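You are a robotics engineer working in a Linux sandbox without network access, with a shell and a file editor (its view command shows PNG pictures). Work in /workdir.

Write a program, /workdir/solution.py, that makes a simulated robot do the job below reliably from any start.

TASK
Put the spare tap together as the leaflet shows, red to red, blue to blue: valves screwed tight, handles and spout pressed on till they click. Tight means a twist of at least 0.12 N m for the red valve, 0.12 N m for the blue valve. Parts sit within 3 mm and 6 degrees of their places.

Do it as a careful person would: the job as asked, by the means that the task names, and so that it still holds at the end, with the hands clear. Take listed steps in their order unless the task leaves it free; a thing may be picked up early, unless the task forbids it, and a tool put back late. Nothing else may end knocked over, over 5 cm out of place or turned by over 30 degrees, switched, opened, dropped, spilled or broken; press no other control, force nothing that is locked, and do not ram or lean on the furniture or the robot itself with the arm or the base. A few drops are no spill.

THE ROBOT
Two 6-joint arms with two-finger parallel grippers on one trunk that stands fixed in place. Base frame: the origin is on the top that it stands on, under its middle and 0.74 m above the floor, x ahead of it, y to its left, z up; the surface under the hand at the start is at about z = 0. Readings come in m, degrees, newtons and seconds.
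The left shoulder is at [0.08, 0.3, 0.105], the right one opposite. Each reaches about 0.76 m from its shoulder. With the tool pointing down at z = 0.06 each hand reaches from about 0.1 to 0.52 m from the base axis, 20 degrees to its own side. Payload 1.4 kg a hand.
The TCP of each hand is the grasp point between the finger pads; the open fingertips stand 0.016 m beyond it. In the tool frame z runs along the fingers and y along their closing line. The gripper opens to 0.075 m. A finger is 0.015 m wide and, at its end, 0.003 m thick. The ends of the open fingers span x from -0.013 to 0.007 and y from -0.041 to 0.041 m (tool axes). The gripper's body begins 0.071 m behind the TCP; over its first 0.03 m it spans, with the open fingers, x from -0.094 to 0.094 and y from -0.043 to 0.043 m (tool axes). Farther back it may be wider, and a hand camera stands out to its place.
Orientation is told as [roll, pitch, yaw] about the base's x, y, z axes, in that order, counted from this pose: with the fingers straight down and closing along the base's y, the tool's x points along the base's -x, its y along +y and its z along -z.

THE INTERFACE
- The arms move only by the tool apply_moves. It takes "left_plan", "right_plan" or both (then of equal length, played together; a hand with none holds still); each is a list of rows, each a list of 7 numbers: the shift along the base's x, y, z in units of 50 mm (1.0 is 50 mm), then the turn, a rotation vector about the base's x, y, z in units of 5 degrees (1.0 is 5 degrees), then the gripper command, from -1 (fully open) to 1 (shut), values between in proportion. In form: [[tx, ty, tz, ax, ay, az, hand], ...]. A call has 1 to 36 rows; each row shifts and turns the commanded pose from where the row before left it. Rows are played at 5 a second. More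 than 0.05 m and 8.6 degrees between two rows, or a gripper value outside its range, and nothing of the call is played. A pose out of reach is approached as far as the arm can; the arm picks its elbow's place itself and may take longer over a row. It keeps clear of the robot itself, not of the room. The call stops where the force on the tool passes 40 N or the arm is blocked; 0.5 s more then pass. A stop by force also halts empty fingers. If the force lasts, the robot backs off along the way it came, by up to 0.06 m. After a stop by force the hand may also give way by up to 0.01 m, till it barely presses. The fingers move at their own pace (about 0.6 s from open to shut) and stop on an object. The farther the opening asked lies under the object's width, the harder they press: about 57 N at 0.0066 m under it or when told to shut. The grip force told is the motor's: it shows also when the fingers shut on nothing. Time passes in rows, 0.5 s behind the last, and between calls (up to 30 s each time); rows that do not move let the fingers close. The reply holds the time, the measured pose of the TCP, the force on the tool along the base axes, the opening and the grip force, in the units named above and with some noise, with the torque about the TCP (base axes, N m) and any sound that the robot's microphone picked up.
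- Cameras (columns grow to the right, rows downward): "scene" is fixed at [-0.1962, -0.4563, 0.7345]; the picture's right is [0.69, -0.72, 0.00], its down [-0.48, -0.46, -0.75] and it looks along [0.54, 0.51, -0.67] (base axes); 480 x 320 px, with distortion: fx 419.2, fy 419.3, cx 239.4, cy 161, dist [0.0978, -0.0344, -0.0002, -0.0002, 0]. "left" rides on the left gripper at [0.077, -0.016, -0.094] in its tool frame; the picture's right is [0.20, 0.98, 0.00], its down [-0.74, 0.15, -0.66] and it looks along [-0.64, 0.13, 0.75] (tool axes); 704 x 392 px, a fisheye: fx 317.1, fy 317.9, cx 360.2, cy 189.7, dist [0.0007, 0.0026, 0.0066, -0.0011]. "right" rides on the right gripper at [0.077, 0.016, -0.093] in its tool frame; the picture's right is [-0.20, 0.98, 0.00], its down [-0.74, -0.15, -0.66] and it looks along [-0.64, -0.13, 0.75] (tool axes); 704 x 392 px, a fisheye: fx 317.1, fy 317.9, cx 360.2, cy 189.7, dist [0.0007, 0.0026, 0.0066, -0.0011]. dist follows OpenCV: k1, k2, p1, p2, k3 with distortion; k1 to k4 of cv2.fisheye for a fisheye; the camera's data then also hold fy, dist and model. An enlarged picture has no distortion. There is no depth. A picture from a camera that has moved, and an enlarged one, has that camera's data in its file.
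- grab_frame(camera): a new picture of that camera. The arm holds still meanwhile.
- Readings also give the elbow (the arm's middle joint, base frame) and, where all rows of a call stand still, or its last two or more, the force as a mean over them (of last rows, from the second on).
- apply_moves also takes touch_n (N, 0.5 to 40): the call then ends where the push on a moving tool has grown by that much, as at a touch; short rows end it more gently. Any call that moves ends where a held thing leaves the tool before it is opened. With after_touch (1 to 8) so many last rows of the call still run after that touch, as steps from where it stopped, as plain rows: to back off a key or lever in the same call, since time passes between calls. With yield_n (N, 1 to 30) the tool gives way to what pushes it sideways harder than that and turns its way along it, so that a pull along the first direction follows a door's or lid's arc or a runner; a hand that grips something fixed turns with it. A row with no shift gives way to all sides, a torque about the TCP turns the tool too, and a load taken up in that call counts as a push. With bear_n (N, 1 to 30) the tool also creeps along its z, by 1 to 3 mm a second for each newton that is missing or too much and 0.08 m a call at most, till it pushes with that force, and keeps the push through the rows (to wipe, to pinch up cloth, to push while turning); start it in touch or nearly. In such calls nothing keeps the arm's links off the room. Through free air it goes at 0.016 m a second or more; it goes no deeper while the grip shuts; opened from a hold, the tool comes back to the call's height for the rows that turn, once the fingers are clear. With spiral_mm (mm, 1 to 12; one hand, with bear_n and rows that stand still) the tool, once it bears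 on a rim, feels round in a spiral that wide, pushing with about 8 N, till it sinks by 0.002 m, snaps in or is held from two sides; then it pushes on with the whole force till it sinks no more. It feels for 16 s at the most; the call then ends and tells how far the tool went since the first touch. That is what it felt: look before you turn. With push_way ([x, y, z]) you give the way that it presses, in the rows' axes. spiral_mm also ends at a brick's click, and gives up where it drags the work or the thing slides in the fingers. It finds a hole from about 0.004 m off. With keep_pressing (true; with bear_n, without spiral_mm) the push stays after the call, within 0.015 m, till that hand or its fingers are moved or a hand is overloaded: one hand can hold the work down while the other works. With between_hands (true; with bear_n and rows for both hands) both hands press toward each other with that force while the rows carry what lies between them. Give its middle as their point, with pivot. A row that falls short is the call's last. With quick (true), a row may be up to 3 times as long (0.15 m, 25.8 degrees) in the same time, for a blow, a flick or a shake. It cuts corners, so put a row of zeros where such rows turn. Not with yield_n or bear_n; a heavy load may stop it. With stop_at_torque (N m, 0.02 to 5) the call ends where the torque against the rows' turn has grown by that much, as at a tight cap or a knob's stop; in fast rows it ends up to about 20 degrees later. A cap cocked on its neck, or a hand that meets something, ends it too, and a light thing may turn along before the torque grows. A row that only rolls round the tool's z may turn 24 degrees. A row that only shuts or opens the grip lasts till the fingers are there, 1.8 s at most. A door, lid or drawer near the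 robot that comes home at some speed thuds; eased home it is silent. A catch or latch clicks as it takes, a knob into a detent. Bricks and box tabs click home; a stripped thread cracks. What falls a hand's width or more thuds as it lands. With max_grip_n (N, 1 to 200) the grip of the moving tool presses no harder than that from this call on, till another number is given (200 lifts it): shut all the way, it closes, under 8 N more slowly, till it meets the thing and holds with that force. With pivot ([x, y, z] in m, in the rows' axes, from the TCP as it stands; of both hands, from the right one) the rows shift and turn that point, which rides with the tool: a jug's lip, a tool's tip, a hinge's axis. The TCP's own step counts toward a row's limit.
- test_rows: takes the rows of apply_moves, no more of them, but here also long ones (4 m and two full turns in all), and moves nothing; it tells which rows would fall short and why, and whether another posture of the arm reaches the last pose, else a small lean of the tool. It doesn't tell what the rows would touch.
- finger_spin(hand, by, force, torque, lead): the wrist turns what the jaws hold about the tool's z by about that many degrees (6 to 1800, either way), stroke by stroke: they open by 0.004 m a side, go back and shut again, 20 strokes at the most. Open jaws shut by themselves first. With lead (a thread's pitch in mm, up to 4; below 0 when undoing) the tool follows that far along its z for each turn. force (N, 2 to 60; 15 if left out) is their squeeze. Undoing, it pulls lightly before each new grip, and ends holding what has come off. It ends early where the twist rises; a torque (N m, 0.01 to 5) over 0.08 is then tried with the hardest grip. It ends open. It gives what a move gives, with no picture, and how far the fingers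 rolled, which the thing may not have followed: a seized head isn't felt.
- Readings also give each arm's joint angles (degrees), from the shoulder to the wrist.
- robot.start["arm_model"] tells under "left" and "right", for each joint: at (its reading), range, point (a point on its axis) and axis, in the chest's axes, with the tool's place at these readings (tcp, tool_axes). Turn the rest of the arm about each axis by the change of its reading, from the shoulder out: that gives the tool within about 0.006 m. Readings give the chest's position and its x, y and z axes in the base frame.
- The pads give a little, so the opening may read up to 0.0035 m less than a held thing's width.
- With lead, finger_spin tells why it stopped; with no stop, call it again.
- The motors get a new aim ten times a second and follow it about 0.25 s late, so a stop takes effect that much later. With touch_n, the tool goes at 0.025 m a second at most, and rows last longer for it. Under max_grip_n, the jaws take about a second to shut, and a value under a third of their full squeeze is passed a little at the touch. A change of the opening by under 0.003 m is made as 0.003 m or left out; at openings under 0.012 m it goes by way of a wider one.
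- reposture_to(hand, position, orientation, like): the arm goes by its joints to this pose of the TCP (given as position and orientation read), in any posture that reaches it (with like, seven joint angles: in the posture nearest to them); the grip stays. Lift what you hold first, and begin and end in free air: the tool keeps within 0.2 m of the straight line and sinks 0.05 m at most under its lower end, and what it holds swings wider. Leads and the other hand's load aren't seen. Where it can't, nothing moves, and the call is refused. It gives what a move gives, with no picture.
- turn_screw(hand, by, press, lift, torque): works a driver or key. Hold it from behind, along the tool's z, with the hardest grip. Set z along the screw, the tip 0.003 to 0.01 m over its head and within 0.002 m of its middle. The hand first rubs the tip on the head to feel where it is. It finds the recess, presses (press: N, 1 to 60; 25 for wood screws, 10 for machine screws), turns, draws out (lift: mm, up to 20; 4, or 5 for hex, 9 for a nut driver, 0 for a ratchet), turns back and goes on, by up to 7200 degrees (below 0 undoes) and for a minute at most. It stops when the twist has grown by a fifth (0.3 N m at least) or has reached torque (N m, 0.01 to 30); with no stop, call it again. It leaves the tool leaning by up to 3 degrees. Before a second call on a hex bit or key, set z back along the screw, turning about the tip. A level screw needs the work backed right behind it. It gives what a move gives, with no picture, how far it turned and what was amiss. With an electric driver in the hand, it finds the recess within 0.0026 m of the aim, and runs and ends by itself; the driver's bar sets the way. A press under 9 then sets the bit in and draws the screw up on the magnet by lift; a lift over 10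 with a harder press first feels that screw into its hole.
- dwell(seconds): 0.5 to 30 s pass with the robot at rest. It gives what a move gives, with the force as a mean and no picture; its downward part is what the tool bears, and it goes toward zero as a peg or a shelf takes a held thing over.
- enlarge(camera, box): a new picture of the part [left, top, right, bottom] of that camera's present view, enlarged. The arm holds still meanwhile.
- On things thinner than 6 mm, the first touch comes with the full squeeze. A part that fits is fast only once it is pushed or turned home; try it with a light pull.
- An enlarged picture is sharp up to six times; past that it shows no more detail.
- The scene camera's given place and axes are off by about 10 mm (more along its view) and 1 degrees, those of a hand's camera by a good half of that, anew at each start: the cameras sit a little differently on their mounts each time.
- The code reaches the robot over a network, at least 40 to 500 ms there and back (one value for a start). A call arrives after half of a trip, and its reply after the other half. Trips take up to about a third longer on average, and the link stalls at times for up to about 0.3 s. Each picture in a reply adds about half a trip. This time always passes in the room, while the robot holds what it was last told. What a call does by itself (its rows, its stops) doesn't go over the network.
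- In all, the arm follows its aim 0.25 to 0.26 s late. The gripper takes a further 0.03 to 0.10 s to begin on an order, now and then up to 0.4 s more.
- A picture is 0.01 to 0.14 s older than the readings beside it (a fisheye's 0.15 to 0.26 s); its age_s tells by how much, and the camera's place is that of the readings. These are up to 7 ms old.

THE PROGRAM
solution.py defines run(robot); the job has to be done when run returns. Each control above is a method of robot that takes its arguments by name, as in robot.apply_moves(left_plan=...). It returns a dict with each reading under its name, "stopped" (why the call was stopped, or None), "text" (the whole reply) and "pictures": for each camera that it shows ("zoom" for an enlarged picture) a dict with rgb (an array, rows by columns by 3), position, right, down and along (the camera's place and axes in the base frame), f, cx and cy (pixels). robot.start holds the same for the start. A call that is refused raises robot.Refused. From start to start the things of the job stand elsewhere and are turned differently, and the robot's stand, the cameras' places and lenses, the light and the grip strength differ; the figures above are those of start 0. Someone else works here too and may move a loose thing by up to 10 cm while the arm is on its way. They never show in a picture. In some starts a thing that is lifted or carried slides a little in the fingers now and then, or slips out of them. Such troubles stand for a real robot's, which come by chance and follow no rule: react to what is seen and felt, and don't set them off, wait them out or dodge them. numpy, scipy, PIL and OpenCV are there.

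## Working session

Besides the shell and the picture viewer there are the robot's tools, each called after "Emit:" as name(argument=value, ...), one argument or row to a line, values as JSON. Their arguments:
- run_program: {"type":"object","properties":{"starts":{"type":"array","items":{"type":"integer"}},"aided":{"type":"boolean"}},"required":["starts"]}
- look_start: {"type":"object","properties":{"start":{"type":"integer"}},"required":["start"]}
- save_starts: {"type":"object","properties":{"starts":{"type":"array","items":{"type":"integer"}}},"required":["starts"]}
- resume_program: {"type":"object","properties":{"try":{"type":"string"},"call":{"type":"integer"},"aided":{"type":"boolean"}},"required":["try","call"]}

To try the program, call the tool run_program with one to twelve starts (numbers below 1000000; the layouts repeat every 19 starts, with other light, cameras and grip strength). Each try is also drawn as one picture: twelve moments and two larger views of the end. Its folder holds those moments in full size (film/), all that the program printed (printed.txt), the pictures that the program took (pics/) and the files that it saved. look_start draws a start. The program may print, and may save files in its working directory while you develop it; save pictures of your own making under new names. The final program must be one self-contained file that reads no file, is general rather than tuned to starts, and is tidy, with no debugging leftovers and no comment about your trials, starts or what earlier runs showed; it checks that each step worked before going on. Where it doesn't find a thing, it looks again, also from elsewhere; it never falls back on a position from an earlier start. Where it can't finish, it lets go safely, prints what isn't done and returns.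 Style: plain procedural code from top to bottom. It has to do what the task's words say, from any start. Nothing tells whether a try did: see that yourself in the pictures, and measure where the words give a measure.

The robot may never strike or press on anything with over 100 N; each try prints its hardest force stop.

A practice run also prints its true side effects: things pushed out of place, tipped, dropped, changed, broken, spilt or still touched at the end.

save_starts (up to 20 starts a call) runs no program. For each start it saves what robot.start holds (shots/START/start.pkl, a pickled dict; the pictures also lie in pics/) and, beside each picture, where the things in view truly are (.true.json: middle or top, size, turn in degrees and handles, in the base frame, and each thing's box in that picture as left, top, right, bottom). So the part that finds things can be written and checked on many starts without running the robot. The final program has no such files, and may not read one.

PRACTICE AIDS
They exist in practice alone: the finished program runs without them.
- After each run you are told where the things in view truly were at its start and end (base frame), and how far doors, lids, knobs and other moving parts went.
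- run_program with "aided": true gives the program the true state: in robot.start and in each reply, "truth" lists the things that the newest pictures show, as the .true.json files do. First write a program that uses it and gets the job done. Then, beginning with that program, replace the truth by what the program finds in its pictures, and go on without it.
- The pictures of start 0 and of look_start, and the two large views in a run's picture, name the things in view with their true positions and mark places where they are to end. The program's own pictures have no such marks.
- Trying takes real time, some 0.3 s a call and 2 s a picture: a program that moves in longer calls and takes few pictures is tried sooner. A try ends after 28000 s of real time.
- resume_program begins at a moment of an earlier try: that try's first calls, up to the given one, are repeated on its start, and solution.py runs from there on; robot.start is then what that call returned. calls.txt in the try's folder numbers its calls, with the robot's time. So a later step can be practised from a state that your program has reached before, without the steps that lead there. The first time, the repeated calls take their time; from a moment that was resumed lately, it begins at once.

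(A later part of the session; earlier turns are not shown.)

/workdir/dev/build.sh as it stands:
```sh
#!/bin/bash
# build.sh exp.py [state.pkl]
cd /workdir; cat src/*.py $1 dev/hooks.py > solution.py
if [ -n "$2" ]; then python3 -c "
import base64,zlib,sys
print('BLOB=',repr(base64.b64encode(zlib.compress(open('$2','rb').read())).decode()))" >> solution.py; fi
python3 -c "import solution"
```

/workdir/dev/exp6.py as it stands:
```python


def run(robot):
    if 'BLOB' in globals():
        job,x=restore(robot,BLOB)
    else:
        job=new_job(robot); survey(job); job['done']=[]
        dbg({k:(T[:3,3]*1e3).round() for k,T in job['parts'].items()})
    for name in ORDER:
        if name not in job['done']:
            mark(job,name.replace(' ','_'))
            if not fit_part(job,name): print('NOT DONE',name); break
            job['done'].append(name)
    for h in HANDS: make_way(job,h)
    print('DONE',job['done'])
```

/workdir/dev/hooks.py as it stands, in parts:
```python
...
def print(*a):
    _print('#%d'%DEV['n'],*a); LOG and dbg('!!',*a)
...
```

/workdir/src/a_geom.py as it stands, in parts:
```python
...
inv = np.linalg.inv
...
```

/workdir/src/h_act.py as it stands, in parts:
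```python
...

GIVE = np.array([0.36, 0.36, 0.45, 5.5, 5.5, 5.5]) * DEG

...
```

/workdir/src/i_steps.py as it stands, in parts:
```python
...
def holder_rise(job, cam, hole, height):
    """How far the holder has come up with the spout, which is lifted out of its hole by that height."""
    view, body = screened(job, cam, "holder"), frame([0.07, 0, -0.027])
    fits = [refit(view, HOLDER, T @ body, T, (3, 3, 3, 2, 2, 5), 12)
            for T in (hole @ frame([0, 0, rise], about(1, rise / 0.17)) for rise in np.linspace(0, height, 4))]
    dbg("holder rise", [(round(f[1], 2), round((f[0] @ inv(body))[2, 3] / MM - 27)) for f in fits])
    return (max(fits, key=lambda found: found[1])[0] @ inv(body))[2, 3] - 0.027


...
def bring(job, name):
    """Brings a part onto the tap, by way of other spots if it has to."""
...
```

```bash
cd /workdir && for s in 5 1 7 4; do grep -v "fit " runs/023_start$s/log.txt | tail -n +3| cut -c1-200; done
```

```text
spout {'opening': 0.046, 'width': 0.018, 'cost': 0.07777777777777778, 'seats': True, 'score': 1.9222222222222223, 'hand': 'right', 'to_seat': True} [ 0.34  0.   -0.94] [0.29 0.03 0.08]
gap 0.0172 0.018 [-0.4 -0.7 -0.3]
holder rise [(0.85, 2), (0.86, 2), (0.86, 2), (0.85, 2)]
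holder rise [(0.88, 2), (0.86, 2), (0.65, 22), (0.6, 35)]
miss [ 3.73 -3.16 10.62 -0.02 -0.83 -0.27]
miss [-0.16 -0.63 -0.71 -0.31  0.92  0.59]
== mark lined_spout call 60 t 108.8
   #61 right {'bear_n': 4} F [1.3, -0.5, 3.9] gap 0.0172 | 
   at [ 1.38 -3.49  2.27 -1.22  0.5   0.47]
   at [ 1.38 -3.49  2.27 -1.22  0.5   0.47]
   sunk [ 0.37 -3.2   2.87 -1.36  0.52  0.62]
   push 3 [ 1.4 -1.4  8.8] [-0.16, -0.07, -0.01]
   push 6 [ 0.4 -1.8 12.5] [-0.19, -0.12, -0.02]
   #67 right {} F [2.6, -3.1, 17.4] gap 0.0172 | heard: snap
   push 9 [ 2.6 -3.1 17.4] [-0.14, 0.16, 0.02]
   eased [ 0.3  2.2 -4.7]
== mark on_spout call 70 t 130.9
seat spout [-1.42 -0.58  1.49 -0.21  0.41 -0.71]
!! True
spout {'opening': 0.046, 'width': 0.018, 'cost': 0.07777777777777778, 'seats': True, 'score': 1.9181305674884384, 'hand': 'right', 'to_seat': True} [ 0.34  0.   -0.94] [0.23 0.03 0.08]
gap 0.017 0.018 [-1.   0.1 -0.4]
holder rise [(0.73, 2), (0.74, 2), (0.73, 2), (0.73, 3)]
holder rise [(0.71, 2), (0.7, 3), (0.59, 23), (0.59, 35)]
miss [ 6.15 -6.57  7.49 -0.13  2.04  0.21]
miss [ 0.38 -1.01  0.78  1.25  0.77 -0.27]
miss [-1.3   1.   -0.78  0.14 -0.25 -0.26]
miss [ 1.49 -0.28 -0.34 -0.13  0.36  0.41]
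miss [ 0.35 -0.41  0.01  0.23  0.01  0.  ]
== mark lined_spout call 76 t 113.3
   #77 right {'bear_n': 4} F [0.8, 0.2, 5.8] gap 0.0169 | 
   at [ 3.57 -3.8   1.57 -0.86 -0.84  0.02]
   at [ 3.57 -3.8   1.57 -0.86 -0.84  0.02]
   sunk [ 0.76 -1.47  2.58 -1.32 -0.22 -0.87]
   push 3 [ 1.5 -0.9 10.6] [-0.21, -0.17, -0.05]
   #82 right {} F [3.5, -3.5, 14.7] gap 0.0169 | heard: snap
   push 6 [ 3.5 -3.5 14.7] [-0.07, 0.05, 0.12]
   eased [-0.5 -1.2  0.3]
== mark on_spout call 85 t 130.5
seat spout [-1.42 -0.87  0.44 -0.41  0.35 -1.11]
!! True
spout {'opening': 0.046, 'width': 0.018, 'cost': 0.07777777777777778, 'seats': True, 'score': 1.9222222222222223, 'hand': 'right', 'to_seat': True} [ 0.34  0.   -0.94] [ 0.28 -0.01  0.08]
gap 0.0172 0.018 [-0.5  0.2 -0.1]
holder rise [(0.74, -2), (0.74, -2), (0.74, -2), (0.72, 30)]
holder rise [(0.8, -2), (0.79, -1), (0.73, 33), (0.72, 34)]
miss [ 2.13 -2.37  5.37 -0.06 -0.01  0.48]
miss [ 0.08 -0.14  0.59  0.3   0.13 -0.05]
== mark lined_spout call 60 t 83.9
   #61 right {'bear_n': 4} F [1.7, -2.1, 7.1] gap 0.0172 | 
   at [ 2.54 -2.65  0.82 -0.67 -0.58 -0.03]
   at [ 2.54 -2.65  0.82 -0.67 -0.58 -0.03]
   sunk [ 0.2  -2.39  2.53 -0.62  0.16  0.13]
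   push 3 [ 0.4 -3.3 10.9] [-0.21, -0.15, 0.0]
   #66 right {} F [2.6, -4.4, 17.6] gap 0.0172 | heard: snap
   push 6 [ 2.6 -4.4 17.6] [-0.18, -0.09, 0.05]
   eased [-0.9 -2.4  3. ]
== mark on_spout call 69 t 99.4
seat spout [-0.74 -0.51  0.35 -0.29  0.52 -0.61]
!! True
spout {'opening': 0.046, 'width': 0.018, 'cost': 0.5208105152922233, 'seats': True, 'score': 1.0955466559955904, 'hand': 'left', 'to_seat': True} [ 0.34  0.   -0.94] [0.28 0.13 0.08]
gap 0.0172 0.018 [-0.9  0.5  0.3]
holder rise [(0.84, -4), (0.84, -4), (0.83, -3), (0.84, -3)]
holder rise [(0.85, -3), (0.85, -3), (0.49, 10), (0.4, 23)]
miss [-3.23  0.31 12.97 -0.3   0.6  -0.45]
miss [ 0.78  1.5  -0.53 -0.37  0.43  0.31]
miss [ 0.59  1.    0.73  0.02  0.39 -0.19]
miss [-1.06  0.   -0.98 -0.25 -0.69  0.02]
miss [-0.57  0.01  0.34  0.27  0.32  0.26]
== mark lined_spout call 75 t 105.3
   #76 left {'bear_n': 4} F [-0.1, 0.6, 4.4] gap 0.0168 | 
   at [0.96 1.25 1.95 0.75 0.25 0.37]
   at [0.96 1.25 1.95 0.75 0.25 0.37]
   sunk [ 0.34  3.58  3.43  1.75  1.14 -0.28]
   push 3 [1.5 1.3 8.6] [0.15, -0.11, 0.0]
   push 6 [ 1.6  2.3 12.8] [0.1, -0.13, -0.02]
   #82 left {} F [4.7, 2.7, 21.0] gap 0.0172 | heard: snap
   push 9 [ 4.7  2.7 21. ] [0.37, 0.14, -0.26]
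   eased [ 0.4 -0.6 -1.9]
== mark on_spout call 85 t 122.9
seat spout [-1.26 -1.32  0.12 -0.3   0.33  1.29]
!! True
```

```bash
cd /workdir && python3 - <<'E'
p='src/i_steps.py'; s=open(p).read()
s=s.replace('''    return (max(fits, key=lambda found: found[1])[0] @ inv(body))[2, 3] - 0.027
''','''    rises = [((T @ inv(body))[2, 3] - 0.027, quality) for T, quality, _ in fits]
    return max(rises, key=lambda pair: pair[1] + 0.08 * (pair[0] < 0.008))[0]
''')
open(p,'w').write(s)
p='src/h_act.py'; s=open(p).read()
s=s.replace("np.array([0.36, 0.36, 0.45, 5.5, 5.5, 5.5])","np.array([0.25, 0.25, 0.35, 5.5, 5.5, 5.5])")
open(p,'w').write(s)
E
dev/build.sh dev/exp6.py
```

```text
(no output)
```

Emit:
run_program(
  starts=[0,1,2,4,5,6],
  aided=true,
)

```text
start 0: the program ran to its end; ended at 873 s after 512 calls; force stops 0; side effects: none; picture: runs/024_start0/film.png
truly, at the start (base frame, m): valve shroud middle [0.446, 0.367, 0.014], turned -143.0 degrees; valve shroud middle [0.411, 0.191, 0.014], turned 81.0 degrees; red valve middle [0.221, -0.228, 0.013], turned -122.0 degrees; red cross handle middle [0.32, 0.27, 0.014], turned 7.0 degrees; blue valve middle [0.437, -0.203, 0.011], turned 145.0 degrees; blue cross handle middle [0.306, 0.413, 0.014], turned 96.0 degrees; swan spout middle [0.289, -0.157, 0.089], turned -84.0 degrees; valve holder middle [0.352, -0.221, 0.014], turned -80.0 degrees; tap leaflet middle [0.578, 0.098, 0.133], turned -91.0 degrees; filter spout middle [0.387, 0.548, 0.085], turned -30.0 degrees; hose connector middle [0.32, 0.58, 0.036], turned -90.0 degrees; spout holder middle [0.36, 0.58, 0.013], turned -90.0 degrees; flow knob middle [0.23, 0.58, 0.011], turned -90.0 degrees; filter housing middle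 [0.425, 0.685, 0.051], turned -90.0 degrees; filter housing middle [0.33, 0.685, 0.051], turned -90.0 degrees; filter housing middle [0.235, 0.685, 0.051], turned -90.0 degrees
truly, at the end (base frame, m): valve shroud middle [0.291, 0.002, 0.09], turned -158.0 degrees; valve shroud middle [0.29, 0.158, 0.09], turned 82.0 degrees; red cross handle middle [0.29, 0.158, 0.12], turned 0.0 degrees; blue cross handle middle [0.29, 0.002, 0.12], turned 0.0 degrees; swan spout middle [0.241, 0.081, 0.145], turned -91.0 degrees; filter spout middle [0.387, 0.548, 0.085], turned -30.0 degrees; hose connector middle [0.32, 0.58, 0.036], turned -90.0 degrees; flow knob middle [0.23, 0.58, 0.011], turned -90.0 degrees; spout holder middle [0.36, 0.58, 0.013], turned -90.0 degrees; valve holder middle [0.353, -0.22, 0.014], turned -80.0 degrees; filter housing middle [0.235, 0.685, 0.051], turned -90.0 degrees; filter housing middle [0.33, 0.685, 0.051], turned -90.0 degrees; filter housing middle [0.425, 0.685, 0.051], turned -90.0 degrees
#165 blue valve: the blue valve isn't in the hand as it should be
#512 DONE ['red valve', 'blue valve', 'red shroud', 'blue shroud', 'red handle', 'blue handle', 'spout']

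start 1: the program ran to its end; ended at 1095 s after 594 calls; force stops 0; side effects: none; picture: runs/024_start1/film.png
truly, at the start (base frame, m): valve shroud middle [0.142, 0.243, 0.014], turned -32.0 degrees; valve shroud middle [0.229, 0.424, 0.014], turned 11.0 degrees; red valve middle [0.389, -0.229, 0.013], turned 84.0 degrees; red cross handle middle [0.071, 0.148, 0.014], turned -144.0 degrees; blue valve middle [0.228, -0.217, 0.011], turned -5.0 degrees; blue cross handle middle [0.3, 0.31, 0.014], turned -42.0 degrees; swan spout middle [0.234, -0.157, 0.089], turned -88.0 degrees; valve holder middle [0.293, -0.225, 0.014], turned -84.0 degrees; filter spout middle [0.337, 0.498, 0.085], turned -30.0 degrees; spout holder middle [0.31, 0.53, 0.013], turned -90.0 degrees; hose connector middle [0.27, 0.53, 0.036], turned -90.0 degrees; tap leaflet middle [0.539, 0.025, 0.133], turned -90.0 degrees; flow knob middle [0.18, 0.53, 0.011], turned -90.0 degrees; filter housing middle [0.375, 0.635, 0.051], turned -90.0 degrees; filter housing middle [0.28, 0.635, 0.051], turned -90.0 degrees; filter housing middle [0.185, 0.635, 0.051], turned -90.0 degrees
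truly, at the end (base frame, m): valve shroud middle [0.241, -0.048, 0.09], turned 0.0 degrees; valve shroud middle [0.24, 0.108, 0.09], turned 0.0 degrees; red cross handle middle [0.24, 0.108, 0.12], turned 1.0 degrees; blue cross handle middle [0.24, -0.048, 0.12], turned 180.0 degrees; swan spout middle [0.191, 0.029, 0.145], turned -89.0 degrees; filter spout middle [0.337, 0.498, 0.085], turned -30.0 degrees; hose connector middle [0.27, 0.53, 0.036], turned -90.0 degrees; spout holder middle [0.31, 0.53, 0.013], turned -90.0 degrees; flow knob middle [0.18, 0.53, 0.011], turned -90.0 degrees; filter housing middle [0.28, 0.635, 0.051], turned -90.0 degrees; valve holder middle [0.291, -0.221, 0.014], turned -82.0 degrees; filter housing middle [0.185, 0.635, 0.051], turned -90.0 degrees; filter housing middle [0.375, 0.635, 0.051], turned -90.0 degrees
#23 red valve: the red valve isn't where it was
#45 red valve: the tap can't be made out
#75 red valve: the tap can't be made out
#225 blue valve: the blue valve isn't where it was
#346 red shroud: the left arm was stopped on its way: stopped in row 4 (left hand): the held thing left the tool; the commanded pose is now the measured one
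#478 blue handle: the blue handle isn't in the hand as it should be
#594 DONE ['red valve', 'blue valve', 'red shroud', 'blue shroud', 'red handle', 'blue handle', 'spout']

start 2: the program ran to its end; ended at 1115 s after 614 calls; force stops 1, the hardest at 45 N; side effects: none; picture: runs/024_start2/film.png
truly, at the start (base frame, m): valve shroud middle [0.375, 0.337, 0.014], turned -39.0 degrees; valve shroud middle [0.325, 0.504, 0.014], turned 102.0 degrees; red valve middle [0.414, 0.195, 0.013], turned 89.0 degrees; red cross handle middle [0.415, 0.526, 0.014], turned 137.0 degrees; blue valve middle [0.224, 0.302, 0.011], turned 145.0 degrees; blue cross handle middle [0.109, 0.44, 0.014], turned -137.0 degrees; swan spout middle [0.267, 0.066, 0.089], turned -82.0 degrees; flow knob middle [0.23, 0.78, 0.011], turned -90.0 degrees; hose connector middle [0.32, 0.78, 0.036], turned -90.0 degrees; filter spout middle [0.387, 0.748, 0.085], turned -30.0 degrees; valve holder middle [0.333, 0.005, 0.014], turned -78.0 degrees; spout holder middle [0.36, 0.78, 0.013], turned -90.0 degrees; filter housing middle [0.235, 0.885, 0.051], turned -90.0 degrees; filter housing middle [0.33, 0.885, 0.051], turned -90.0 degrees; filter housing middle [0.425, 0.885, 0.051], turned -90.0 degrees
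truly, at the end (base frame, m): valve shroud middle [0.29, 0.359, 0.09], turned 79.0 degrees; valve shroud middle [0.29, 0.201, 0.09], turned 106.0 degrees; red cross handle middle [0.29, 0.358, 0.12], turned 90.0 degrees; blue cross handle middle [0.29, 0.202, 0.12], turned 90.0 degrees; swan spout middle [0.241, 0.28, 0.145], turned -90.0 degrees
#38 red valve: the left arm was stopped on its way: stopped in row 5 (left hand): the held thing left the tool; the commanded pose is now the measured one
#169 blue valve: the blue valve isn't in the hand as it should be
#322 blue shroud: the left arm was stopped on its way: stopped in row 7 (left hand): the held thing left the tool; the commanded pose is now the measured one
#426 blue handle: the blue handle isn't where it was
#450 blue handle: the left arm was stopped on its way: stopped in row 11 (left hand): the held thing left the tool; the commanded pose is now the measured one
#614 DONE ['red valve', 'blue valve', 'red shroud', 'blue shroud', 'red handle', 'blue handle', 'spout']

start 4: the program ran to its end; ended at 952 s after 525 calls; force stops 0; side effects: none; picture: runs/024_start4/film.png
truly, at the start (base frame, m): valve shroud middle [0.385, 0.437, 0.014], turned -57.0 degrees; valve shroud middle [0.426, 0.365, 0.014], turned 159.0 degrees; red valve middle [0.434, 0.037, 0.013], turned 160.0 degrees; red cross handle middle [0.2, 0.346, 0.014], turned -91.0 degrees; blue valve middle [0.352, 0.108, 0.013], turned -168.0 degrees; blue cross handle middle [0.303, 0.326, 0.014], turned -104.0 degrees; swan spout middle [0.316, -0.108, 0.089], turned -65.0 degrees; valve holder middle [0.397, -0.148, 0.014], turned -61.0 degrees; tap leaflet middle [0.606, 0.065, 0.133], turned -91.0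 degrees; filter spout middle [0.387, 0.598, 0.085], turned -30.0 degrees; hose connector middle [0.32, 0.63, 0.036], turned -90.0 degrees; spout holder middle [0.36, 0.63, 0.013], turned -90.0 degrees; flow knob middle [0.23, 0.63, 0.011], turned -90.0 degrees; filter housing middle [0.425, 0.735, 0.051], turned -90.0 degrees; filter housing middle [0.33, 0.735, 0.051], turned -90.0 degrees
truly, at the end (base frame, m): valve shroud middle [0.289, 0.208, 0.09], turned -57.0 degrees; valve shroud middle [0.291, 0.052, 0.09], turned 158.0 degrees; red cross handle middle [0.29, 0.208, 0.12], turned -90.0 degrees; blue cross handle middle [0.29, 0.052, 0.12], turned -179.0 degrees; swan spout middle [0.241, 0.13, 0.145], turned -89.0 degrees; filter spout middle [0.387, 0.598, 0.085], turned -30.0 degrees; hose connector middle [0.32, 0.63, 0.036], turned -90.0 degrees; flow knob middle [0.23, 0.63, 0.011], turned -90.0 degrees; spout holder middle [0.36, 0.63, 0.013], turned -90.0 degrees; valve holder middle [0.394, -0.147, 0.014], turned -61.0 degrees; filter housing middle [0.235, 0.735, 0.051], turned -90.0 degrees; filter housing middle [0.33, 0.735, 0.051], turned -90.0 degrees
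#42 red valve: the red valve isn't in the hand as it should be
#525 DONE ['red valve', 'blue valve', 'red shroud', 'blue shroud', 'red handle', 'blue handle', 'spout']

start 5: the program ran to its end; ended at 1003 s after 486 calls; force stops 0; side effects: none; picture: runs/024_start5/film.png
truly, at the start (base frame, m): valve shroud middle [0.336, 0.282, 0.014], turned -16.0 degrees; valve shroud middle [0.172, 0.022, 0.014], turned -85.0 degrees; red valve middle [0.442, -0.315, 0.013], turned 172.0 degrees; red cross handle middle [0.419, 0.223, 0.014], turned -49.0 degrees; blue valve middle [0.27, -0.12, 0.013], turned -57.0 degrees; blue cross handle middle [0.43, 0.084, 0.014], turned -32.0 degrees; swan spout middle [0.218, -0.215, 0.089], turned -87.0 degrees; valve holder middle [0.279, -0.282, 0.014], turned -82.0 degrees; filter spout middle [0.387, 0.498, 0.085], turned -30.0 degrees; hose connector middle [0.32, 0.53, 0.036], turned -90.0 degrees; spout holder middle [0.36, 0.53, 0.013], turned -90.0 degrees; tap leaflet middle [0.601, 0.113, 0.133], turned -92.0 degrees; flow knob middle [0.23, 0.53, 0.011], turned -90.0 degrees; filter housing middle [0.425, 0.635, 0.051], turned -90.0 degrees; filter housing middle [0.33, 0.635, 0.051], turned -90.0 degrees; filter housing middle [0.235, 0.635, 0.051], turned -90.0 degrees
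truly, at the end (base frame, m): valve shroud middle [0.291, -0.048, 0.09], turned 45.0 degrees; valve shroud middle [0.29, 0.109, 0.09], turned -56.0 degrees; red cross handle middle [0.29, 0.108, 0.12], turned -180.0 degrees; blue cross handle middle [0.29, -0.048, 0.12], turned 0.0 degrees; swan spout middle [0.241, 0.03, 0.145], turned -90.0 degrees; filter spout middle [0.387, 0.498, 0.085], turned -30.0 degrees; hose connector middle [0.32, 0.53, 0.036], turned -90.0 degrees; valve holder middle [0.28, -0.283, 0.014], turned -82.0 degrees; flow knob middle [0.23, 0.53, 0.011], turned -90.0 degrees; filter housing middle [0.235, 0.635, 0.051], turned -90.0 degrees; spout holder middle [0.36, 0.53, 0.013], turned -90.0 degrees; filter housing middle [0.33, 0.635, 0.051], turned -90.0 degrees; filter housing middle [0.425, 0.635, 0.051], turned -90.0 degrees
#133 blue valve: the right arm was stopped on its way: stopped in row 5 (right hand): the held thing left the tool; the commanded pose is now the measured one
#486 DONE ['red valve', 'blue valve', 'red shroud', 'blue shroud', 'red handle', 'blue handle', 'spout']

start 6: the program ran to its end; ended at 199 s after 56 calls; force stops 0; side effects: none; picture: runs/024_start6/film.png
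truly, at the start (base frame, m): valve shroud middle [0.263, 0.348, 0.014], turned -27.0 degrees; valve shroud middle [0.11, 0.446, 0.014], turned 125.0 degrees; red valve middle [0.16, -0.214, 0.013], turned 73.0 degrees; red cross handle middle [0.343, 0.241, 0.014], turned 26.0 degrees; blue valve middle [0.399, -0.21, 0.013], turned 164.0 degrees; blue cross handle middle [0.353, 0.114, 0.014], turned 30.0 degrees; swan spout middle [0.175, -0.112, 0.089], turned -101.0 degrees; valve holder middle [0.217, -0.191, 0.014], turned -97.0 degrees; tap leaflet middle [0.564, 0.097, 0.133], turned -90.0 degrees; filter spout middle [0.337, 0.598, 0.085], turned -30.0 degrees; spout holder middle [0.31, 0.63, 0.013], turned -90.0 degrees; hose connector middle [0.27, 0.63, 0.036], turned -90.0 degrees; flow knob middle [0.18, 0.63, 0.011], turned -90.0 degrees; filter housing middle [0.375, 0.735, 0.051], turned -90.0 degrees
truly, at the end (base frame, m): valve shroud middle [0.263, 0.348, 0.014], turned -27.0 degrees; valve shroud middle [0.11, 0.446, 0.014], turned 125.0 degrees; red valve middle [0.16, -0.214, 0.013], turned 73.0 degrees; red cross handle middle [0.343, 0.241, 0.014], turned 26.0 degrees; blue valve middle [0.399, -0.21, 0.013], turned 164.0 degrees; blue cross handle middle [0.353, 0.114, 0.014], turned 30.0 degrees; swan spout middle [0.175, -0.112, 0.089], turned -101.0 degrees; filter spout middle [0.337, 0.598, 0.085], turned -30.0 degrees; hose connector middle [0.27, 0.63, 0.036], turned -90.0 degrees; valve holder middle [0.217, -0.191, 0.014], turned -97.0 degrees; spout holder middle [0.31, 0.63, 0.013], turned -90.0 degrees; flow knob middle [0.18, 0.63, 0.011], turned -90.0 degrees; filter housing middle [0.28, 0.735, 0.051], turned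 -90.0 degrees; filter housing middle [0.185, 0.735, 0.051], turned -90.0 degrees; filter housing middle [0.375, 0.735, 0.051], turned -90.0 degrees
#21 red valve: no clear way for the left arm
#26 red valve: no clear way for the left arm
#31 red valve: no clear way for the left arm
#36 red valve: no clear way for the left arm
#41 red valve: no clear way for the left arm
#46 red valve: no clear way for the left arm
#51 red valve: no clear way for the left arm
#56 red valve: no clear way for the left arm
#56 NOT DONE red valve
#56 DONE []
```

```bash
cd /workdir
cp solution.py dev/best_024.py; for s in 0 1 2 4 5; do echo "=== $s"; grep -B7 -A9 '^!!' runs/024_start$s/log.txt | grep -v DONE | cut -c1-190 | awk '!/^--$/' | head -$([ $s = 1 ] && echo 0 || echo 17); done
```

```text
=== 0
blue valve {'opening': 0.044, 'width': 0.022, 'cost': 0.12919992007748243, 'seats': True, 'score': 1.3462880288224475, 'hand': 'right', 'to_seat': True} [ 0.91  0.   -0.42] [0.29 0.   0.06]
   d043 fit valve q=0.71 n=164 moved [ 1.1 -2.2 -1.9 -0.4 -1.8 57.9]
   d044 fit valve q=0.74 n=622 moved [-0.8  0.6  0.8  2.5  2.3  2.1]
   d045 fit valve q=0.70 n=151 moved [ 0.5  1.1 -0.1  1.  -2.4  1.4]
   d046 fit valve q=0.75 n=552 moved [-0.8 -0.5  0.8 -0.7  2.6 -1.6]
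gap 0.0255 0.022 [-1.   0.4 -0.1]
   #164 right {} F [-0.5, 0.4, -0.5] gap 0.0 | stopped in row 5 (right hand): the held thing left the tool
!! blue valve: the blue valve isn't in the hand as it should be
   d047 fit valve q=0.32 n=186 moved [  1.5  -7.  -20.3  -4.    4.4 -22.1]
   d048 fit valve q=0.70 n=178 moved [ 1.  -1.1  0.   1.4  4.8 56. ]
   d049 fit valve q=0.59 n=568 moved [ 1.  -0.2 -0.2  0.3 -0.3  3.2]
   d050 fit holder q=0.86 n=231 moved [ 2.4 -2.5  0.8 -1.3  0.4 -0.1]
blue valve {'opening': 0.044, 'width': 0.022, 'cost': 0.20979803849251305, 'seats': True, 'score': 1.2762354720916078, 'hand': 'right', 'to_seat': True} [ 0.94  0.   -0.34] [0.29 0.   0.06]
   d051 fit valve q=0.71 n=176 moved [ 1.8 -0.5 -0.9 -1.7 -3.5 61. ]
   d052 fit valve q=0.73 n=645 moved [-0.8  0.5  1.   0.9  1.5 -1.4]
   d053 fit valve q=0.70 n=192 moved [ 1.   1.4 -0.5  0.4 -1.3 60.8]
   d054 fit valve q=0.74 n=645 moved [-0.6  0.4  0.9  0.3  1.3 -1.2]
=== 1
=== 2
   d005 fit valve q=0.71 n=715 moved [-1.2  1.1  0.2 -0.4 -0.2  0.3]
   d006 fit valve q=0.72 n=270 moved [ 1.3 -0.5 -0.   0.2 -0.1 29.9]
   d007 fit valve q=0.72 n=705 moved [-0.8  0.8  0.  -0.2  0.3  0.4]
gap 0.0214 0.022 [-0.3 -1.   0.8]
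   d008 fit valve q=0.70 n=216 moved [ 1.9 -4.   0.6  0.  -0.5 31.5]
   d009 fit valve q=0.70 n=596 moved [-0.5  0.5  0.   0.1  0.4 -0.5]
   #38 left {} F [2.0, 0.9, -0.5] gap 0.0 | stopped in row 5 (left hand): the held thing left the tool
!! red valve: the left arm was stopped on its way: stopped in row 5 (left hand): the held thing left the tool; the commanded pose is now the measured one
   d010 fit tap q=0.74 n=456 moved [-0.  -0.2 -0.5  0.   0.   0.1]
   d011 fit valve q=0.21 n=182 moved [ -3.5 -10.2 -12.8  -6.7  -0.6  53.4]
   d012 fit valve q=0.74 n=195 moved [ 3.6 -1.2 -1.5  2.8  4.3  0.4]
   d013 fit valve q=0.70 n=622 moved [-0.5  0.4 -0.1  0.2  0.2 -0.6]
   d014 fit shroud q=0.51 n=85 moved [ 0.3  0.6 -1.2 -0.6  0.3 -0.1]
red valve {'opening': 0.044, 'width': 0.022, 'cost': 0.05181818181818176, 'seats': True, 'score': 1.5501187395796534, 'hand': 'left', 'to_seat': True} [ 0.87  0.   -0.5 ] [0.3  0.36 0.06]
   d015 fit valve q=0.72 n=177 moved [ 0.9  2.2 -6.8  0.5  0.5 59.3]
   d016 fit valve q=0.71 n=702 moved [-1.2  2.1  3.7 -0.9 -0.4  1.9]
   d017 fit valve q=0.72 n=196 moved [ 1.3 -0.3 -0.9 -0.8 -0.4 -0.4]
=== 4
   d009 fit valve q=0.66 n=561 moved [-1.4  1.4 -0.4 -0.3 -0.   0.7]
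   d010 fit tap q=0.54 n=316 moved [-5.3  1.3  3.7 -0.6  1.8  0.1]
   d011 fit valve q=0.70 n=196 moved [ 4.7 -5.3  0.9 -0.5 -0.8 37.6]
   d012 fit valve q=0.73 n=555 moved [-2.   2.2 -0.8  0.5  0.5 -0. ]
miss [ 1.86 -5.74 10.79 -1.39 -1.24 -0.53]
   d013 fit tap q=0.47 n=386 moved [ 1.6  0.4 -0.   0.7 -1.4 -0.1]
   d014 fit valve q=0.61 n=186 moved [ 4.2 -4.3  1.  -0.2 -0.4 27.3]
!! red valve: the red valve isn't in the hand as it should be
   d015 fit valve q=0.70 n=197 moved [ 2.9 -4.4  0.4  0.1 -0.  28.4]
   d016 fit valve q=0.66 n=580 moved [-1.6  1.2 -0.5 -0.1  0.1  2.1]
   #47 right {'bear_n': 2} F [0.7, -0.5, 0.2] gap 0.0215 | 
put down [-1.61  0.6  -0.87  0.32  0.17 -0.03]
   d017 fit tap q=0.69 n=218 moved [-0.7 -2.7 -0.6  0.1 -0.4  0.3]
   d018 fit valve q=0.64 n=194 moved [-1.3 -6.   1.1 -1.8  0.4 57.5]
   d019 fit valve q=0.74 n=647 moved [ 1.5 -1.4 -0.   2.9  1.7  1.7]
red valve {'opening': 0.044, 'width': 0.022, 'cost': 0.025394618169227945, 'seats': True, 'score': 1.3568606243309007, 'hand': 'right', 'to_seat': True} [ 0.82  0.   -0.57] [0.28 0.2  0.06]
   d020 fit valve q=0.70 n=169 moved [-1.2  0.2 -5.1 -0.9 -2.9 61.9]
=== 5
   d026 fit valve q=0.47 n=834 moved [-1.4  1.6 -2.1 -0.4 -1.2 -1.1]
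   d027 fit valve q=0.64 n=179 moved [ 2.6 -1.4  1.7  3.1  2.8 45.3]
   d028 fit valve q=0.37 n=977 moved [-0.6  0.8 -1.1 -0.1 -0.7 -3.4]
gap 0.0184 0.019 [0.1 0.3 0.2]
   d029 fit valve q=0.66 n=78 moved [ 3.6 -5.5  3.8 -2.1 -2.3 42.1]
   d030 fit valve q=0.55 n=502 moved [ 0.3  0.6 -0.  -0.5 -2.5 -2.8]
   #133 right {} F [0.7, 0.0, 0.5] gap 0.0 | stopped in row 5 (right hand): the held thing left the tool
!! blue valve: the right arm was stopped on its way: stopped in row 5 (right hand): the held thing left the tool; the commanded pose is now the measured one
   d031 fit tap q=0.73 n=366 moved [ 1.   0.8 -2.8 -0.6  1.5 -0.2]
   d032 fit valve q=0.22 n=113 moved [ 0.9 -7.1 14.7  9.8  5.7 21. ]
   d033 fit valve q=0.69 n=187 moved [ 1.3  4.4 -2.8  0.9  3.6 57.7]
   d034 fit valve q=0.72 n=716 moved [-0.5  0.9  0.5 -0.3  0.2  3.5]
   d035 fit shroud q=0.60 n=63 moved [-1.2 -0.2 -1.2 -0.6 -0.2  0. ]
blue valve {'opening': 0.044, 'width': 0.022, 'cost': 0.0018181818181818299, 'seats': False, 'score': 1.4284316585642922, 'hand': 'right', 'to_seat': False} [-0.94  0.    0.34] [ 0.38 -0.39 
   d036 fit valve q=0.67 n=217 moved [ 2.6 -1.8  4.5  0.3  0.7 -0.3]
   d037 fit valve q=0.66 n=749 moved [-1.4  0.4 -0.6 -0.3 -0.2  0.8]
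   d038 fit valve q=0.67 n=255 moved [ 0.3 -0.6  0.1  0.2  0.2  1.9]
```

```bash
cd /workdir && head -60 runs/024_start1/log.txt | cut -c1-200
```

```text
{'spout': array([ 281., -150.,   29.]), 'red valve': array([ 380., -253.,   15.]), 'blue valve': array([ 222., -185.,   15.]), 'red handle': array([ 61., 147.,   0.]), 'blue handle': array([287., 314.
== mark red_valve call 16 t 18.9
   d001 fit tap q=0.73 n=223 moved [ 3.4 -0.8  2.1  0.8  0.2 -0.7]
   d002 fit valve q=0.71 n=197 moved [ 2.1 -2.7 -3.3 -5.6 -1.2 29. ]
   d003 fit valve q=0.68 n=693 moved [-1.2  0.7 -0.3 -0.8 -1.6  0.8]
   d004 fit valve q=0.63 n=130 moved [ 2.8 -2.7  0.1 -2.3  2.6  0.1]
red valve {'opening': 0.044, 'width': 0.022, 'cost': 0.20979803849251305, 'seats': True, 'score': 1.790201961507487, 'hand': 'right', 'to_seat': True} [-0.94  0.   -0.34] [0.23 0.11 0.06]
   d005 fit valve q=0.01 n=242 moved [-0.2 -0.1 -0.   0.7 -0.1 40.3]
!! red valve: the red valve isn't where it was
   d006 fit valve q=0.01 n=193 moved [ 0.  -0.6 -2.5  4.3  0.1  0.1]
   d007 fit valve q=0.68 n=204 moved [ 0.4 -1.6  0.2 -1.9  5.1 58.3]
   d008 fit valve q=0.65 n=726 moved [ 0.9 -1.2 -0.5  0.1 -0.3  0.6]
red valve {'opening': 0.044, 'width': 0.022, 'cost': 0.6691999200774821, 'seats': True, 'score': 0.9389612282253474, 'hand': 'right', 'to_seat': True} [ 0.91  0.   -0.42] [0.23 0.11 0.06]
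   d009 fit valve q=0.68 n=189 moved [ 5.7  2.2 -3.5 -1.2 -0.7 -1.1]
   d010 fit valve q=0.66 n=630 moved [-2.1  0.   2.1 -0.1 -0.4  0.8]
   d011 fit valve q=0.69 n=203 moved [ 0.9  1.  -2.4  0.1 -0.  58.5]
   d012 fit valve q=0.67 n=659 moved [-0.8  1.3  1.8  0.1  0.1  1.1]
gap 0.0235 0.022 [-0.4  1.   0.9]
   d013 fit valve q=0.66 n=158 moved [-1.4 -0.2 -3.6  0.9 -0.3  0.5]
   d014 fit valve q=0.64 n=538 moved [ 1.4  0.2  1.7 -0.3  0.9 -0.1]
!! red valve: the tap can't be made out
   d015 fit valve q=0.62 n=153 moved [-4.7  4.3 -0.2 -0.6  0.2 20.6]
   d016 fit valve q=0.65 n=515 moved [ 0.4 -0.1  0.1 -0.   0.1 -0.5]
   #51 right {'bear_n': 2} F [0.0, 1.6, 1.0] gap 0.0211 | 
put down [ 1.05 -1.39 -0.48  0.04  0.36 -0.01]
   d017 fit valve q=0.68 n=196 moved [ 2.6 -7.1  0.9  2.6  2.2 -2. ]
   d018 fit valve q=0.65 n=744 moved [-1.2 -0.3 -0.3  0.1  1.4  1.2]
   d019 fit handle q=0.52 n=145 moved [-0.4  0.2 -2.6  0.4 -0.6 -4.6]
   d020 fit shroud q=0.19 n=70 moved [-0.   1.8 -0.8  0.1 -0.1  0. ]
   d021 fit shroud q=0.38 n=87 moved [-0.6 -0.2 -0.3  0.3  0.1 -0. ]
red valve {'opening': 0.044, 'width': 0.022, 'cost': 0.05181818181818176, 'seats': True, 'score': 1.6375963519040067, 'hand': 'right', 'to_seat': True} [ 0.87  0.   -0.5 ] [0.23 0.11 0.06]
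   d022 fit valve q=0.68 n=186 moved [ 3.6 14.8 -3.4 -0.  -2.3  1.1]
   d023 fit valve q=0.68 n=669 moved [-1.2 -0.6  1.6 -0.5  0.3 -1.6]
   d024 fit valve q=0.68 n=200 moved [ 0.3 -0.6 -0.9 -0.  -1.3 59.6]
   d025 fit valve q=0.66 n=721 moved [-0.8  0.6  1.2  0.7  1.3 -0.4]
gap 0.0256 0.022 [-0.9 -1.9  0.5]
   d026 fit valve q=0.67 n=158 moved [-0.9 -0.9 -3.1  1.   2.   0.1]
   d027 fit valve q=0.68 n=664 moved [ 1.5  0.6  3.1  0.7 -1.5  0.8]
!! red valve: the tap can't be made out
   d028 fit valve q=0.67 n=158 moved [-1.5 -0.5 -2.8 -0.8  1.4 -0.1]
   d029 fit valve q=0.70 n=665 moved [ 1.4  0.6  2.9  0.7 -1.4  1. ]
   #82 right {'bear_n': 2} F [1.0, -0.6, 2.6] gap 0.0256 | 
put down [ 2.94  0.09 -2.23  0.2   0.81 -0.01]
   d030 fit valve q=0.68 n=194 moved [  3.6 -11.3  -1.9   1.2   0.7  -2.5]
   d031 fit valve q=0.60 n=748 moved [-1.3 -0.2 -0.  -0.1 -0.2  2.1]
   d032 fit handle q=0.50 n=116 moved [ 0.2  1.9 -1.1  0.1 -0.   1.4]
red valve {'opening': 0.044, 'width': 0.022, 'cost': 0.025394618169227945, 'seats': True, 'score': 1.8078917628850444, 'hand': 'right', 'to_seat': True} [ 0.82  0.   -0.57] [0.23 0.11 0.06]
   d033 fit valve q=0.70 n=181 moved [ 2.2 13.5 -2.2  0.3  1.7  1.1]
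   d034 fit valve q=0.67 n=674 moved [-1.  -0.6  1.2 -0.4 -0.3 -2. ]
   d035 fit valve q=0.68 n=186 moved [ 1.1 -1.2 -0.4  0.3 -1.8  0.6]
   d036 fit valve q=0.66 n=741 moved [-0.8 -0.4  0.5 -0.6  1.9 -1.5]
gap 0.0257 0.022 [-0.2 -1.3 -0.2]
   d037 fit valve q=0.72 n=154 moved [-0.3 -0.9 -1.4  1.4  1.2  0.3]
   d038 fit valve q=0.66 n=669 moved [ 1.1  0.6  2.2  0.6 -0.5  0.8]
   d039 fit tap q=0.69 n=155 moved [ 2.4 -3.6  3.4  0.4  1.8 -0.8]
   d040 fit valve q=0.73 n=155 moved [-1.6 -1.1 -2.8  0.  -0.9 -4.4]
   d041 fit valve q=0.66 n=660 moved [1.5 1.3 2.8 0.1 0.8 5.3]
miss [ 4.73 -0.87 11.58 -0.9   2.73  1.01]
   d042 fit tap q=0.71 n=184 moved [ 0.8 -1.3  3.  -0.3  0.1 -0.3]
   d043 fit valve q=0.76 n=156 moved [-1.2 -0.7 -2.  -0.6  0.4 -1.2]
```

```bash
cd /workdir && grep -B3 -A8 '^!! \(red shroud\|blue handle\)' runs/024_start1/log.txt | cut -c1-170; echo ======; grep -B3 -A7 '^!! blue' runs/024_start2/log.txt | cut -c1-170;  grep -B6 -A5 'force' runs/024_start2/log.txt | cut -c1-250
```

```text
   d095 fit shroud q=0.43 n=102 moved [ 0.1  0.4 -1.  -0.5  0.   4.7]
   d096 fit shroud q=0.46 n=328 moved [-0.3  0.1  0.8  0.5  0.1  5.4]
   #346 left {} F [0.4, 0.5, -0.6] gap 0.0 | stopped in row 4 (left hand): the held thing left the tool
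!! red shroud: the left arm was stopped on its way: stopped in row 4 (left hand): the held thing left the tool; the commanded pose is now the measured one
   d097 fit shroud q=0.09 n=78 moved [ 1.2  8.3 -1.2  0.5  0.1  2. ]
   d098 fit shroud q=0.45 n=88 moved [0.4 0.7 1.6 0.2 1.  6.7]
   d099 fit shroud q=0.63 n=400 moved [-0.8  1.1 -2.9  0.8  0.6  3.2]
   d100 fit handle q=0.54 n=101 moved [-2.   0.4  1.1  0.4  0.1  1.2]
   d101 fit handle q=0.54 n=174 moved [-2.1 -0.3 -5.2 -0.2  0.6 -5.3]
   d102 fit shroud q=0.39 n=77 moved [-1.3  0.1 -1.2  0.2  0.1  0. ]
red shroud {'opening': 0.066, 'width': 0.038, 'cost': 0.0, 'seats': True, 'score': 1.5608590214979556, 'hand': 'left', 'to_seat': True} [ 0.  0. -1.] [0.23 0.11 0.08]
   d103 fit shroud q=0.38 n=117 moved [ 3.2  0.8  0.5 -0.5  0.8 -0. ]
--
   d177 fit handle q=0.49 n=684 moved [-0.1  0.4  0.6  0.6 -0.1  1.5]
gap 0.0274 0.026 [0.5 0.7 3.7]
   #477 left {} F [-0.2, 0.0, 0.1] gap 0.0 | stopped in row 5 (left hand): the held thing left the tool
!! blue handle: the blue handle isn't in the hand as it should be
   d178 fit tap q=0.69 n=277 moved [-2.1 -0.9 -5.7  0.9  1.8 -0.1]
   d179 fit handle q=0.50 n=177 moved [ 5.5 19.4 -1.6  1.3  0.3 -9.9]
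   d180 fit handle q=0.52 n=657 moved [-1.1  0.   1.9 -0.5  0.4  1.2]
blue handle {'opening': 0.056, 'width': 0.026, 'cost': 0.08163265306122448, 'seats': True, 'score': 1.887260443354008, 'hand': 'left', 'to_seat': True} [-0.17  0.   -0.98
   d181 fit handle q=0.47 n=200 moved [ 1.6  0.1 -2.5 -1.1 -0.4 -2.3]
   d182 fit handle q=0.42 n=646 moved [-0.1 -0.   1.   0.1 -0.2  1.2]
   d183 fit handle q=0.47 n=225 moved [-0.4 -0.4 -0.1 -0.3 -0.2 -2.3]
   d184 fit handle q=0.48 n=682 moved [-0.4  0.2  0.8  0.6  0.1  2.6]
======
   d054 fit valve q=0.64 n=673 moved [ 0.6 -0.7  0.2  0.2 -0.1 -0. ]
gap 0.0241 0.022 [-0.3 -0.5  1.6]
   #168 left {} F [-0.2, 0.5, -1.3] gap 0.0 | stopped in row 5 (left hand): the held thing left the tool
!! blue valve: the blue valve isn't in the hand as it should be
   d055 fit tap q=0.78 n=390 moved [-1.6 -0.4 -0.7  0.5 -0.  -0.4]
   d056 fit valve q=0.36 n=185 moved [ 6.  -1.4 -4.9  1.4  3.6  6.7]
   d057 fit valve q=0.68 n=194 moved [ 2.1 -0.2 -0.8  0.5 -0.  56.6]
   d058 fit valve q=0.68 n=634 moved [-0.1  1.5 -0.1  2.7  1.6  3.5]
blue valve {'opening': 0.03, 'width': 0.022, 'cost': 0.3435764363510461, 'seats': True, 'score': 1.2439629022008538, 'hand': 'left', 'to_seat': True} [ 0.82  0.   -0.57] 
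   d059 fit valve q=0.79 n=164 moved [-0.4 -0.5 -2.3 -1.  -5.2 -1.6]
   d060 fit valve q=0.68 n=775 moved [-0.2 -0.3  0.   0.9  4.9  1.6]
--
   d112 fit shroud q=0.51 n=97 moved [ 1.7  0.  -2.6 -1.1  0.2  1.6]
   d113 fit shroud q=0.63 n=329 moved [-1.6  0.5  3.9  1.6 -0.3  2.2]
   #322 left {} F [0.9, -0.1, -0.2] gap 0.0 | stopped in row 7 (left hand): the held thing left the tool
!! blue shroud: the left arm was stopped on its way: stopped in row 7 (left hand): the held thing left the tool; the commanded pose is now the measured one
   d114 fit tap q=0.77 n=290 moved [-1.8  0.3 -1.   0.5  0.2 -0.4]
   d115 fit shroud q=0.17 n=82 moved [11.7 17.2 -1.1 -0.9  0.3 -0. ]
   d116 fit shroud q=0.52 n=82 moved [ 0.5  1.  -0.6  1.5 -1.6 -3.2]
   d117 fit shroud q=0.68 n=359 moved [ 0.1 -1.3  1.4 -1.3  1.7 -0.7]
blue shroud {'opening': 0.066, 'width': 0.038, 'cost': 0.08163265306122448, 'seats': True, 'score': 1.491412380481994, 'hand': 'left', 'to_seat': True} [ 0.17  0.   -0.98
   d118 fit shroud q=0.44 n=115 moved [-1.8  0.7 -0.6 -0.2 -0.  -0.2]
   d119 fit shroud q=0.58 n=414 moved [-0.1  0.4 -0.2  0.3  0.2 -0.1]
--
   d163 fit handle q=0.61 n=745 moved [-0.5 -0.4  1.   1.3  1.2  0.3]
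blue handle {'opening': 0.056, 'width': 0.026, 'cost': 0.08163265306122448, 'seats': True, 'score': 1.9069815719564784, 'hand': 'left', 'to_seat': True} [-0.17  0.   -0.9
   d164 fit handle q=0.07 n=198 moved [ 7.4 -6.4  4.9  0.3 -0.   1.5]
!! blue handle: the blue handle isn't where it was
   d165 fit handle q=0.02 n=175 moved [-1.4  0.2 -0.1 -0.   0.   0.2]
   d166 fit tap q=0.80 n=195 moved [ 1.   0.4 -2.6  0.8  0.2  0.3]
   d167 fit handle q=0.51 n=170 moved [ 2.3  0.9 -8.7  0.6 -2.4 -0.1]
   d168 fit handle q=0.55 n=694 moved [-2.3 -0.3 10.4 -0.8  1.8  1. ]
blue handle {'opening': 0.056, 'width': 0.026, 'cost': 0.08163265306122448, 'seats': True, 'score': 1.9069816043418781, 'hand': 'left', 'to_seat': True} [-0.17  0.   -0.9
   d169 fit handle q=0.47 n=198 moved [ 1.  -0.4 -1.5 -0.5  0.3 -1.3]
   d170 fit handle q=0.51 n=647 moved [-0.2  0.2  0.9  0.7  0.1  0.1]
--
   d173 fit handle q=0.53 n=162 moved [ 1.4 -0.  -1.1  0.5  3.3  0.6]
   d174 fit handle q=0.50 n=550 moved [-0.2  0.3  0.5  0.4 -0.2  0. ]
   #450 left {} F [-0.2, 0.6, -0.4] gap 0.0 | heard: thud stopped in row 11 (left hand): the held thing left the tool
!! blue handle: the left arm was stopped on its way: stopped in row 11 (left hand): the held thing left the tool; the commanded pose is now the measured one
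   d175 fit tap q=0.78 n=272 moved [ 0.6  0.5 -2.   0.9  0.3  0.2]
   d176 fit handle q=0.01 n=167 moved [-1.4 -1.   0.3  0.  -0.  -4.5]
   #469 left {} F [0.3, -0.1, -1.4] gap 0.0751 | stops so far: 1, the hardest at 45 N stopped in row 6 (right hand): the force on the tool passed its limit at 45 N (the r
   #472 left {} F [0.0, -0.4, 0.7] gap 0.0751 | stops so far: 1, the hardest at 45 N
   #475 left {} F [-0.3, 0.0, 1.2] gap 0.0751 | stops so far: 1, the hardest at 45 N
   #478 left {} F [0.0, 0.4, 0.9] gap 0.0751 | stops so far: 1, the hardest at 45 N
   d177 fit tap q=0.75 n=360 moved [-0.1 -0.1 -1.4  0.3  0.1 -0.1]
   d173 fit handle q=0.53 n=162 moved [ 1.4 -0.  -1.1  0.5  3.3  0.6]
   d174 fit handle q=0.50 n=550 moved [-0.2  0.3  0.5  0.4 -0.2  0. ]
   #450 left {} F [-0.2, 0.6, -0.4] gap 0.0 | heard: thud stopped in row 11 (left hand): the held thing left the tool
!! blue handle: the left arm was stopped on its way: stopped in row 11 (left hand): the held thing left the tool; the commanded pose is now the measured one
   d175 fit tap q=0.78 n=272 moved [ 0.6  0.5 -2.   0.9  0.3  0.2]
   d176 fit handle q=0.01 n=167 moved [-1.4 -1.   0.3  0.  -0.  -4.5]
   #469 left {} F [0.3, -0.1, -1.4] gap 0.0751 | stops so far: 1, the hardest at 45 N stopped in row 6 (right hand): the force on the tool passed its limit at 45 N (the readings are from after the stop)
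   #472 left {} F [0.0, -0.4, 0.7] gap 0.0751 | stops so far: 1, the hardest at 45 N
   #475 left {} F [-0.3, 0.0, 1.2] gap 0.0751 | stops so far: 1, the hardest at 45 N
   #478 left {} F [0.0, 0.4, 0.9] gap 0.0751 | stops so far: 1, the hardest at 45 N
   d177 fit tap q=0.75 n=360 moved [-0.1 -0.1 -1.4  0.3  0.1 -0.1]
   d178 fit handle q=0.48 n=185 moved [ 1.2  1.3  0.1 -1.7  1.9  4.1]
```

```bash
cd /workdir && sed -n 448,490p runs/024_start2/calls.txt | tr '\n' ';'; ls runs/024_start2/film; python3 - <<'E'
import json,glob,os
fs=sorted(glob.glob('/workdir/runs/024_start2/pics/*.png'))
print(len(fs),[os.path.basename(f) for f in fs][-120:-60])
E
du -sh runs; df -h /workdir | tail -1
```

```text
448 842.7 s grab_frame;449 843.4 s enlarge;450 847.3 s apply_moves;451 851.1 s apply_moves;452 851.3 s grab_frame;453 856.1 s apply_moves;454 863.2 s apply_moves;455 863.4 s grab_frame;456 863.7 s grab_frame;457 870.0 s apply_moves;458 870.2 s grab_frame;459 870.6 s grab_frame;460 872.4 s apply_moves;461 872.6 s grab_frame;462 872.9 s grab_frame;463 875.2 s apply_moves;464 875.4 s grab_frame;465 875.7 s grab_frame;466 878.0 s apply_moves;467 878.1 s grab_frame;468 878.5 s grab_frame;469 880.5 s apply_moves;470 880.7 s grab_frame;471 881.1 s grab_frame;472 883.1 s apply_moves;473 883.3 s grab_frame;474 883.6 s grab_frame;475 885.5 s apply_moves;476 885.7 s grab_frame;477 886.0 s grab_frame;478 889.2 s apply_moves;479 889.5 s grab_frame;480 890.9 s enlarge;481 893.4 s apply_moves;482 897.5 s apply_moves;483 897.6 s grab_frame;484 898.7 s enlarge;485 901.2 s apply_moves;486 901.4 s grab_frame;487 902.6 s enlarge;488 904.9 s apply_moves;489 906.2 s apply_moves;490 907.5 s apply_moves;00_0s.png
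01_53s.png
02_89s.png
03_121s.png
04_179s.png
05_253s.png
06_355s.png
07_497s.png
08_693s.png
09_817s.png
10_957s.png
11_1115s.png
218 ['369_zoom.png', '372_left.png', '373_zoom.png', '378_left.png', '379_zoom.png', '386_left.png', '387_zoom.png', '389_left.png', '390_zoom.png', '392_left.png', '393_zoom.png', '394_left.png', '395_zoom.png', '398_left.png', '399_zoom.png', '405_left.png', '406_zoom.png', '408_left.png', '409_zoom.png', '412_left.png', '413_zoom.png', '418_left.png', '419_zoom.png', '424_left.png', '425_zoom.png', '428_left.png', '429_zoom.png', '434_left.png', '435_zoom.png', '437_left.png', '438_zoom.png', '450_left.png', '451_zoom.png', '455_left.png', '456_right.png', '458_left.png', '459_right.png', '461_left.png', '462_right.png', '464_left.png', '465_right.png', '467_left.png', '468_right.png', '470_left.png', '471_zoom.png', '474_left.png', '476_left.png', '479_left.png', '480_zoom.png', '483_left.png', '484_zoom.png', '489_left.png', '490_zoom.png', '497_left.png', '498_zoom.png', '501_left.png', '505_left.png', '506_right.png', '508_left.png', '509_right.png']
2.7G	runs
/dev/vda        252G  4.3G   77G   6% /
```

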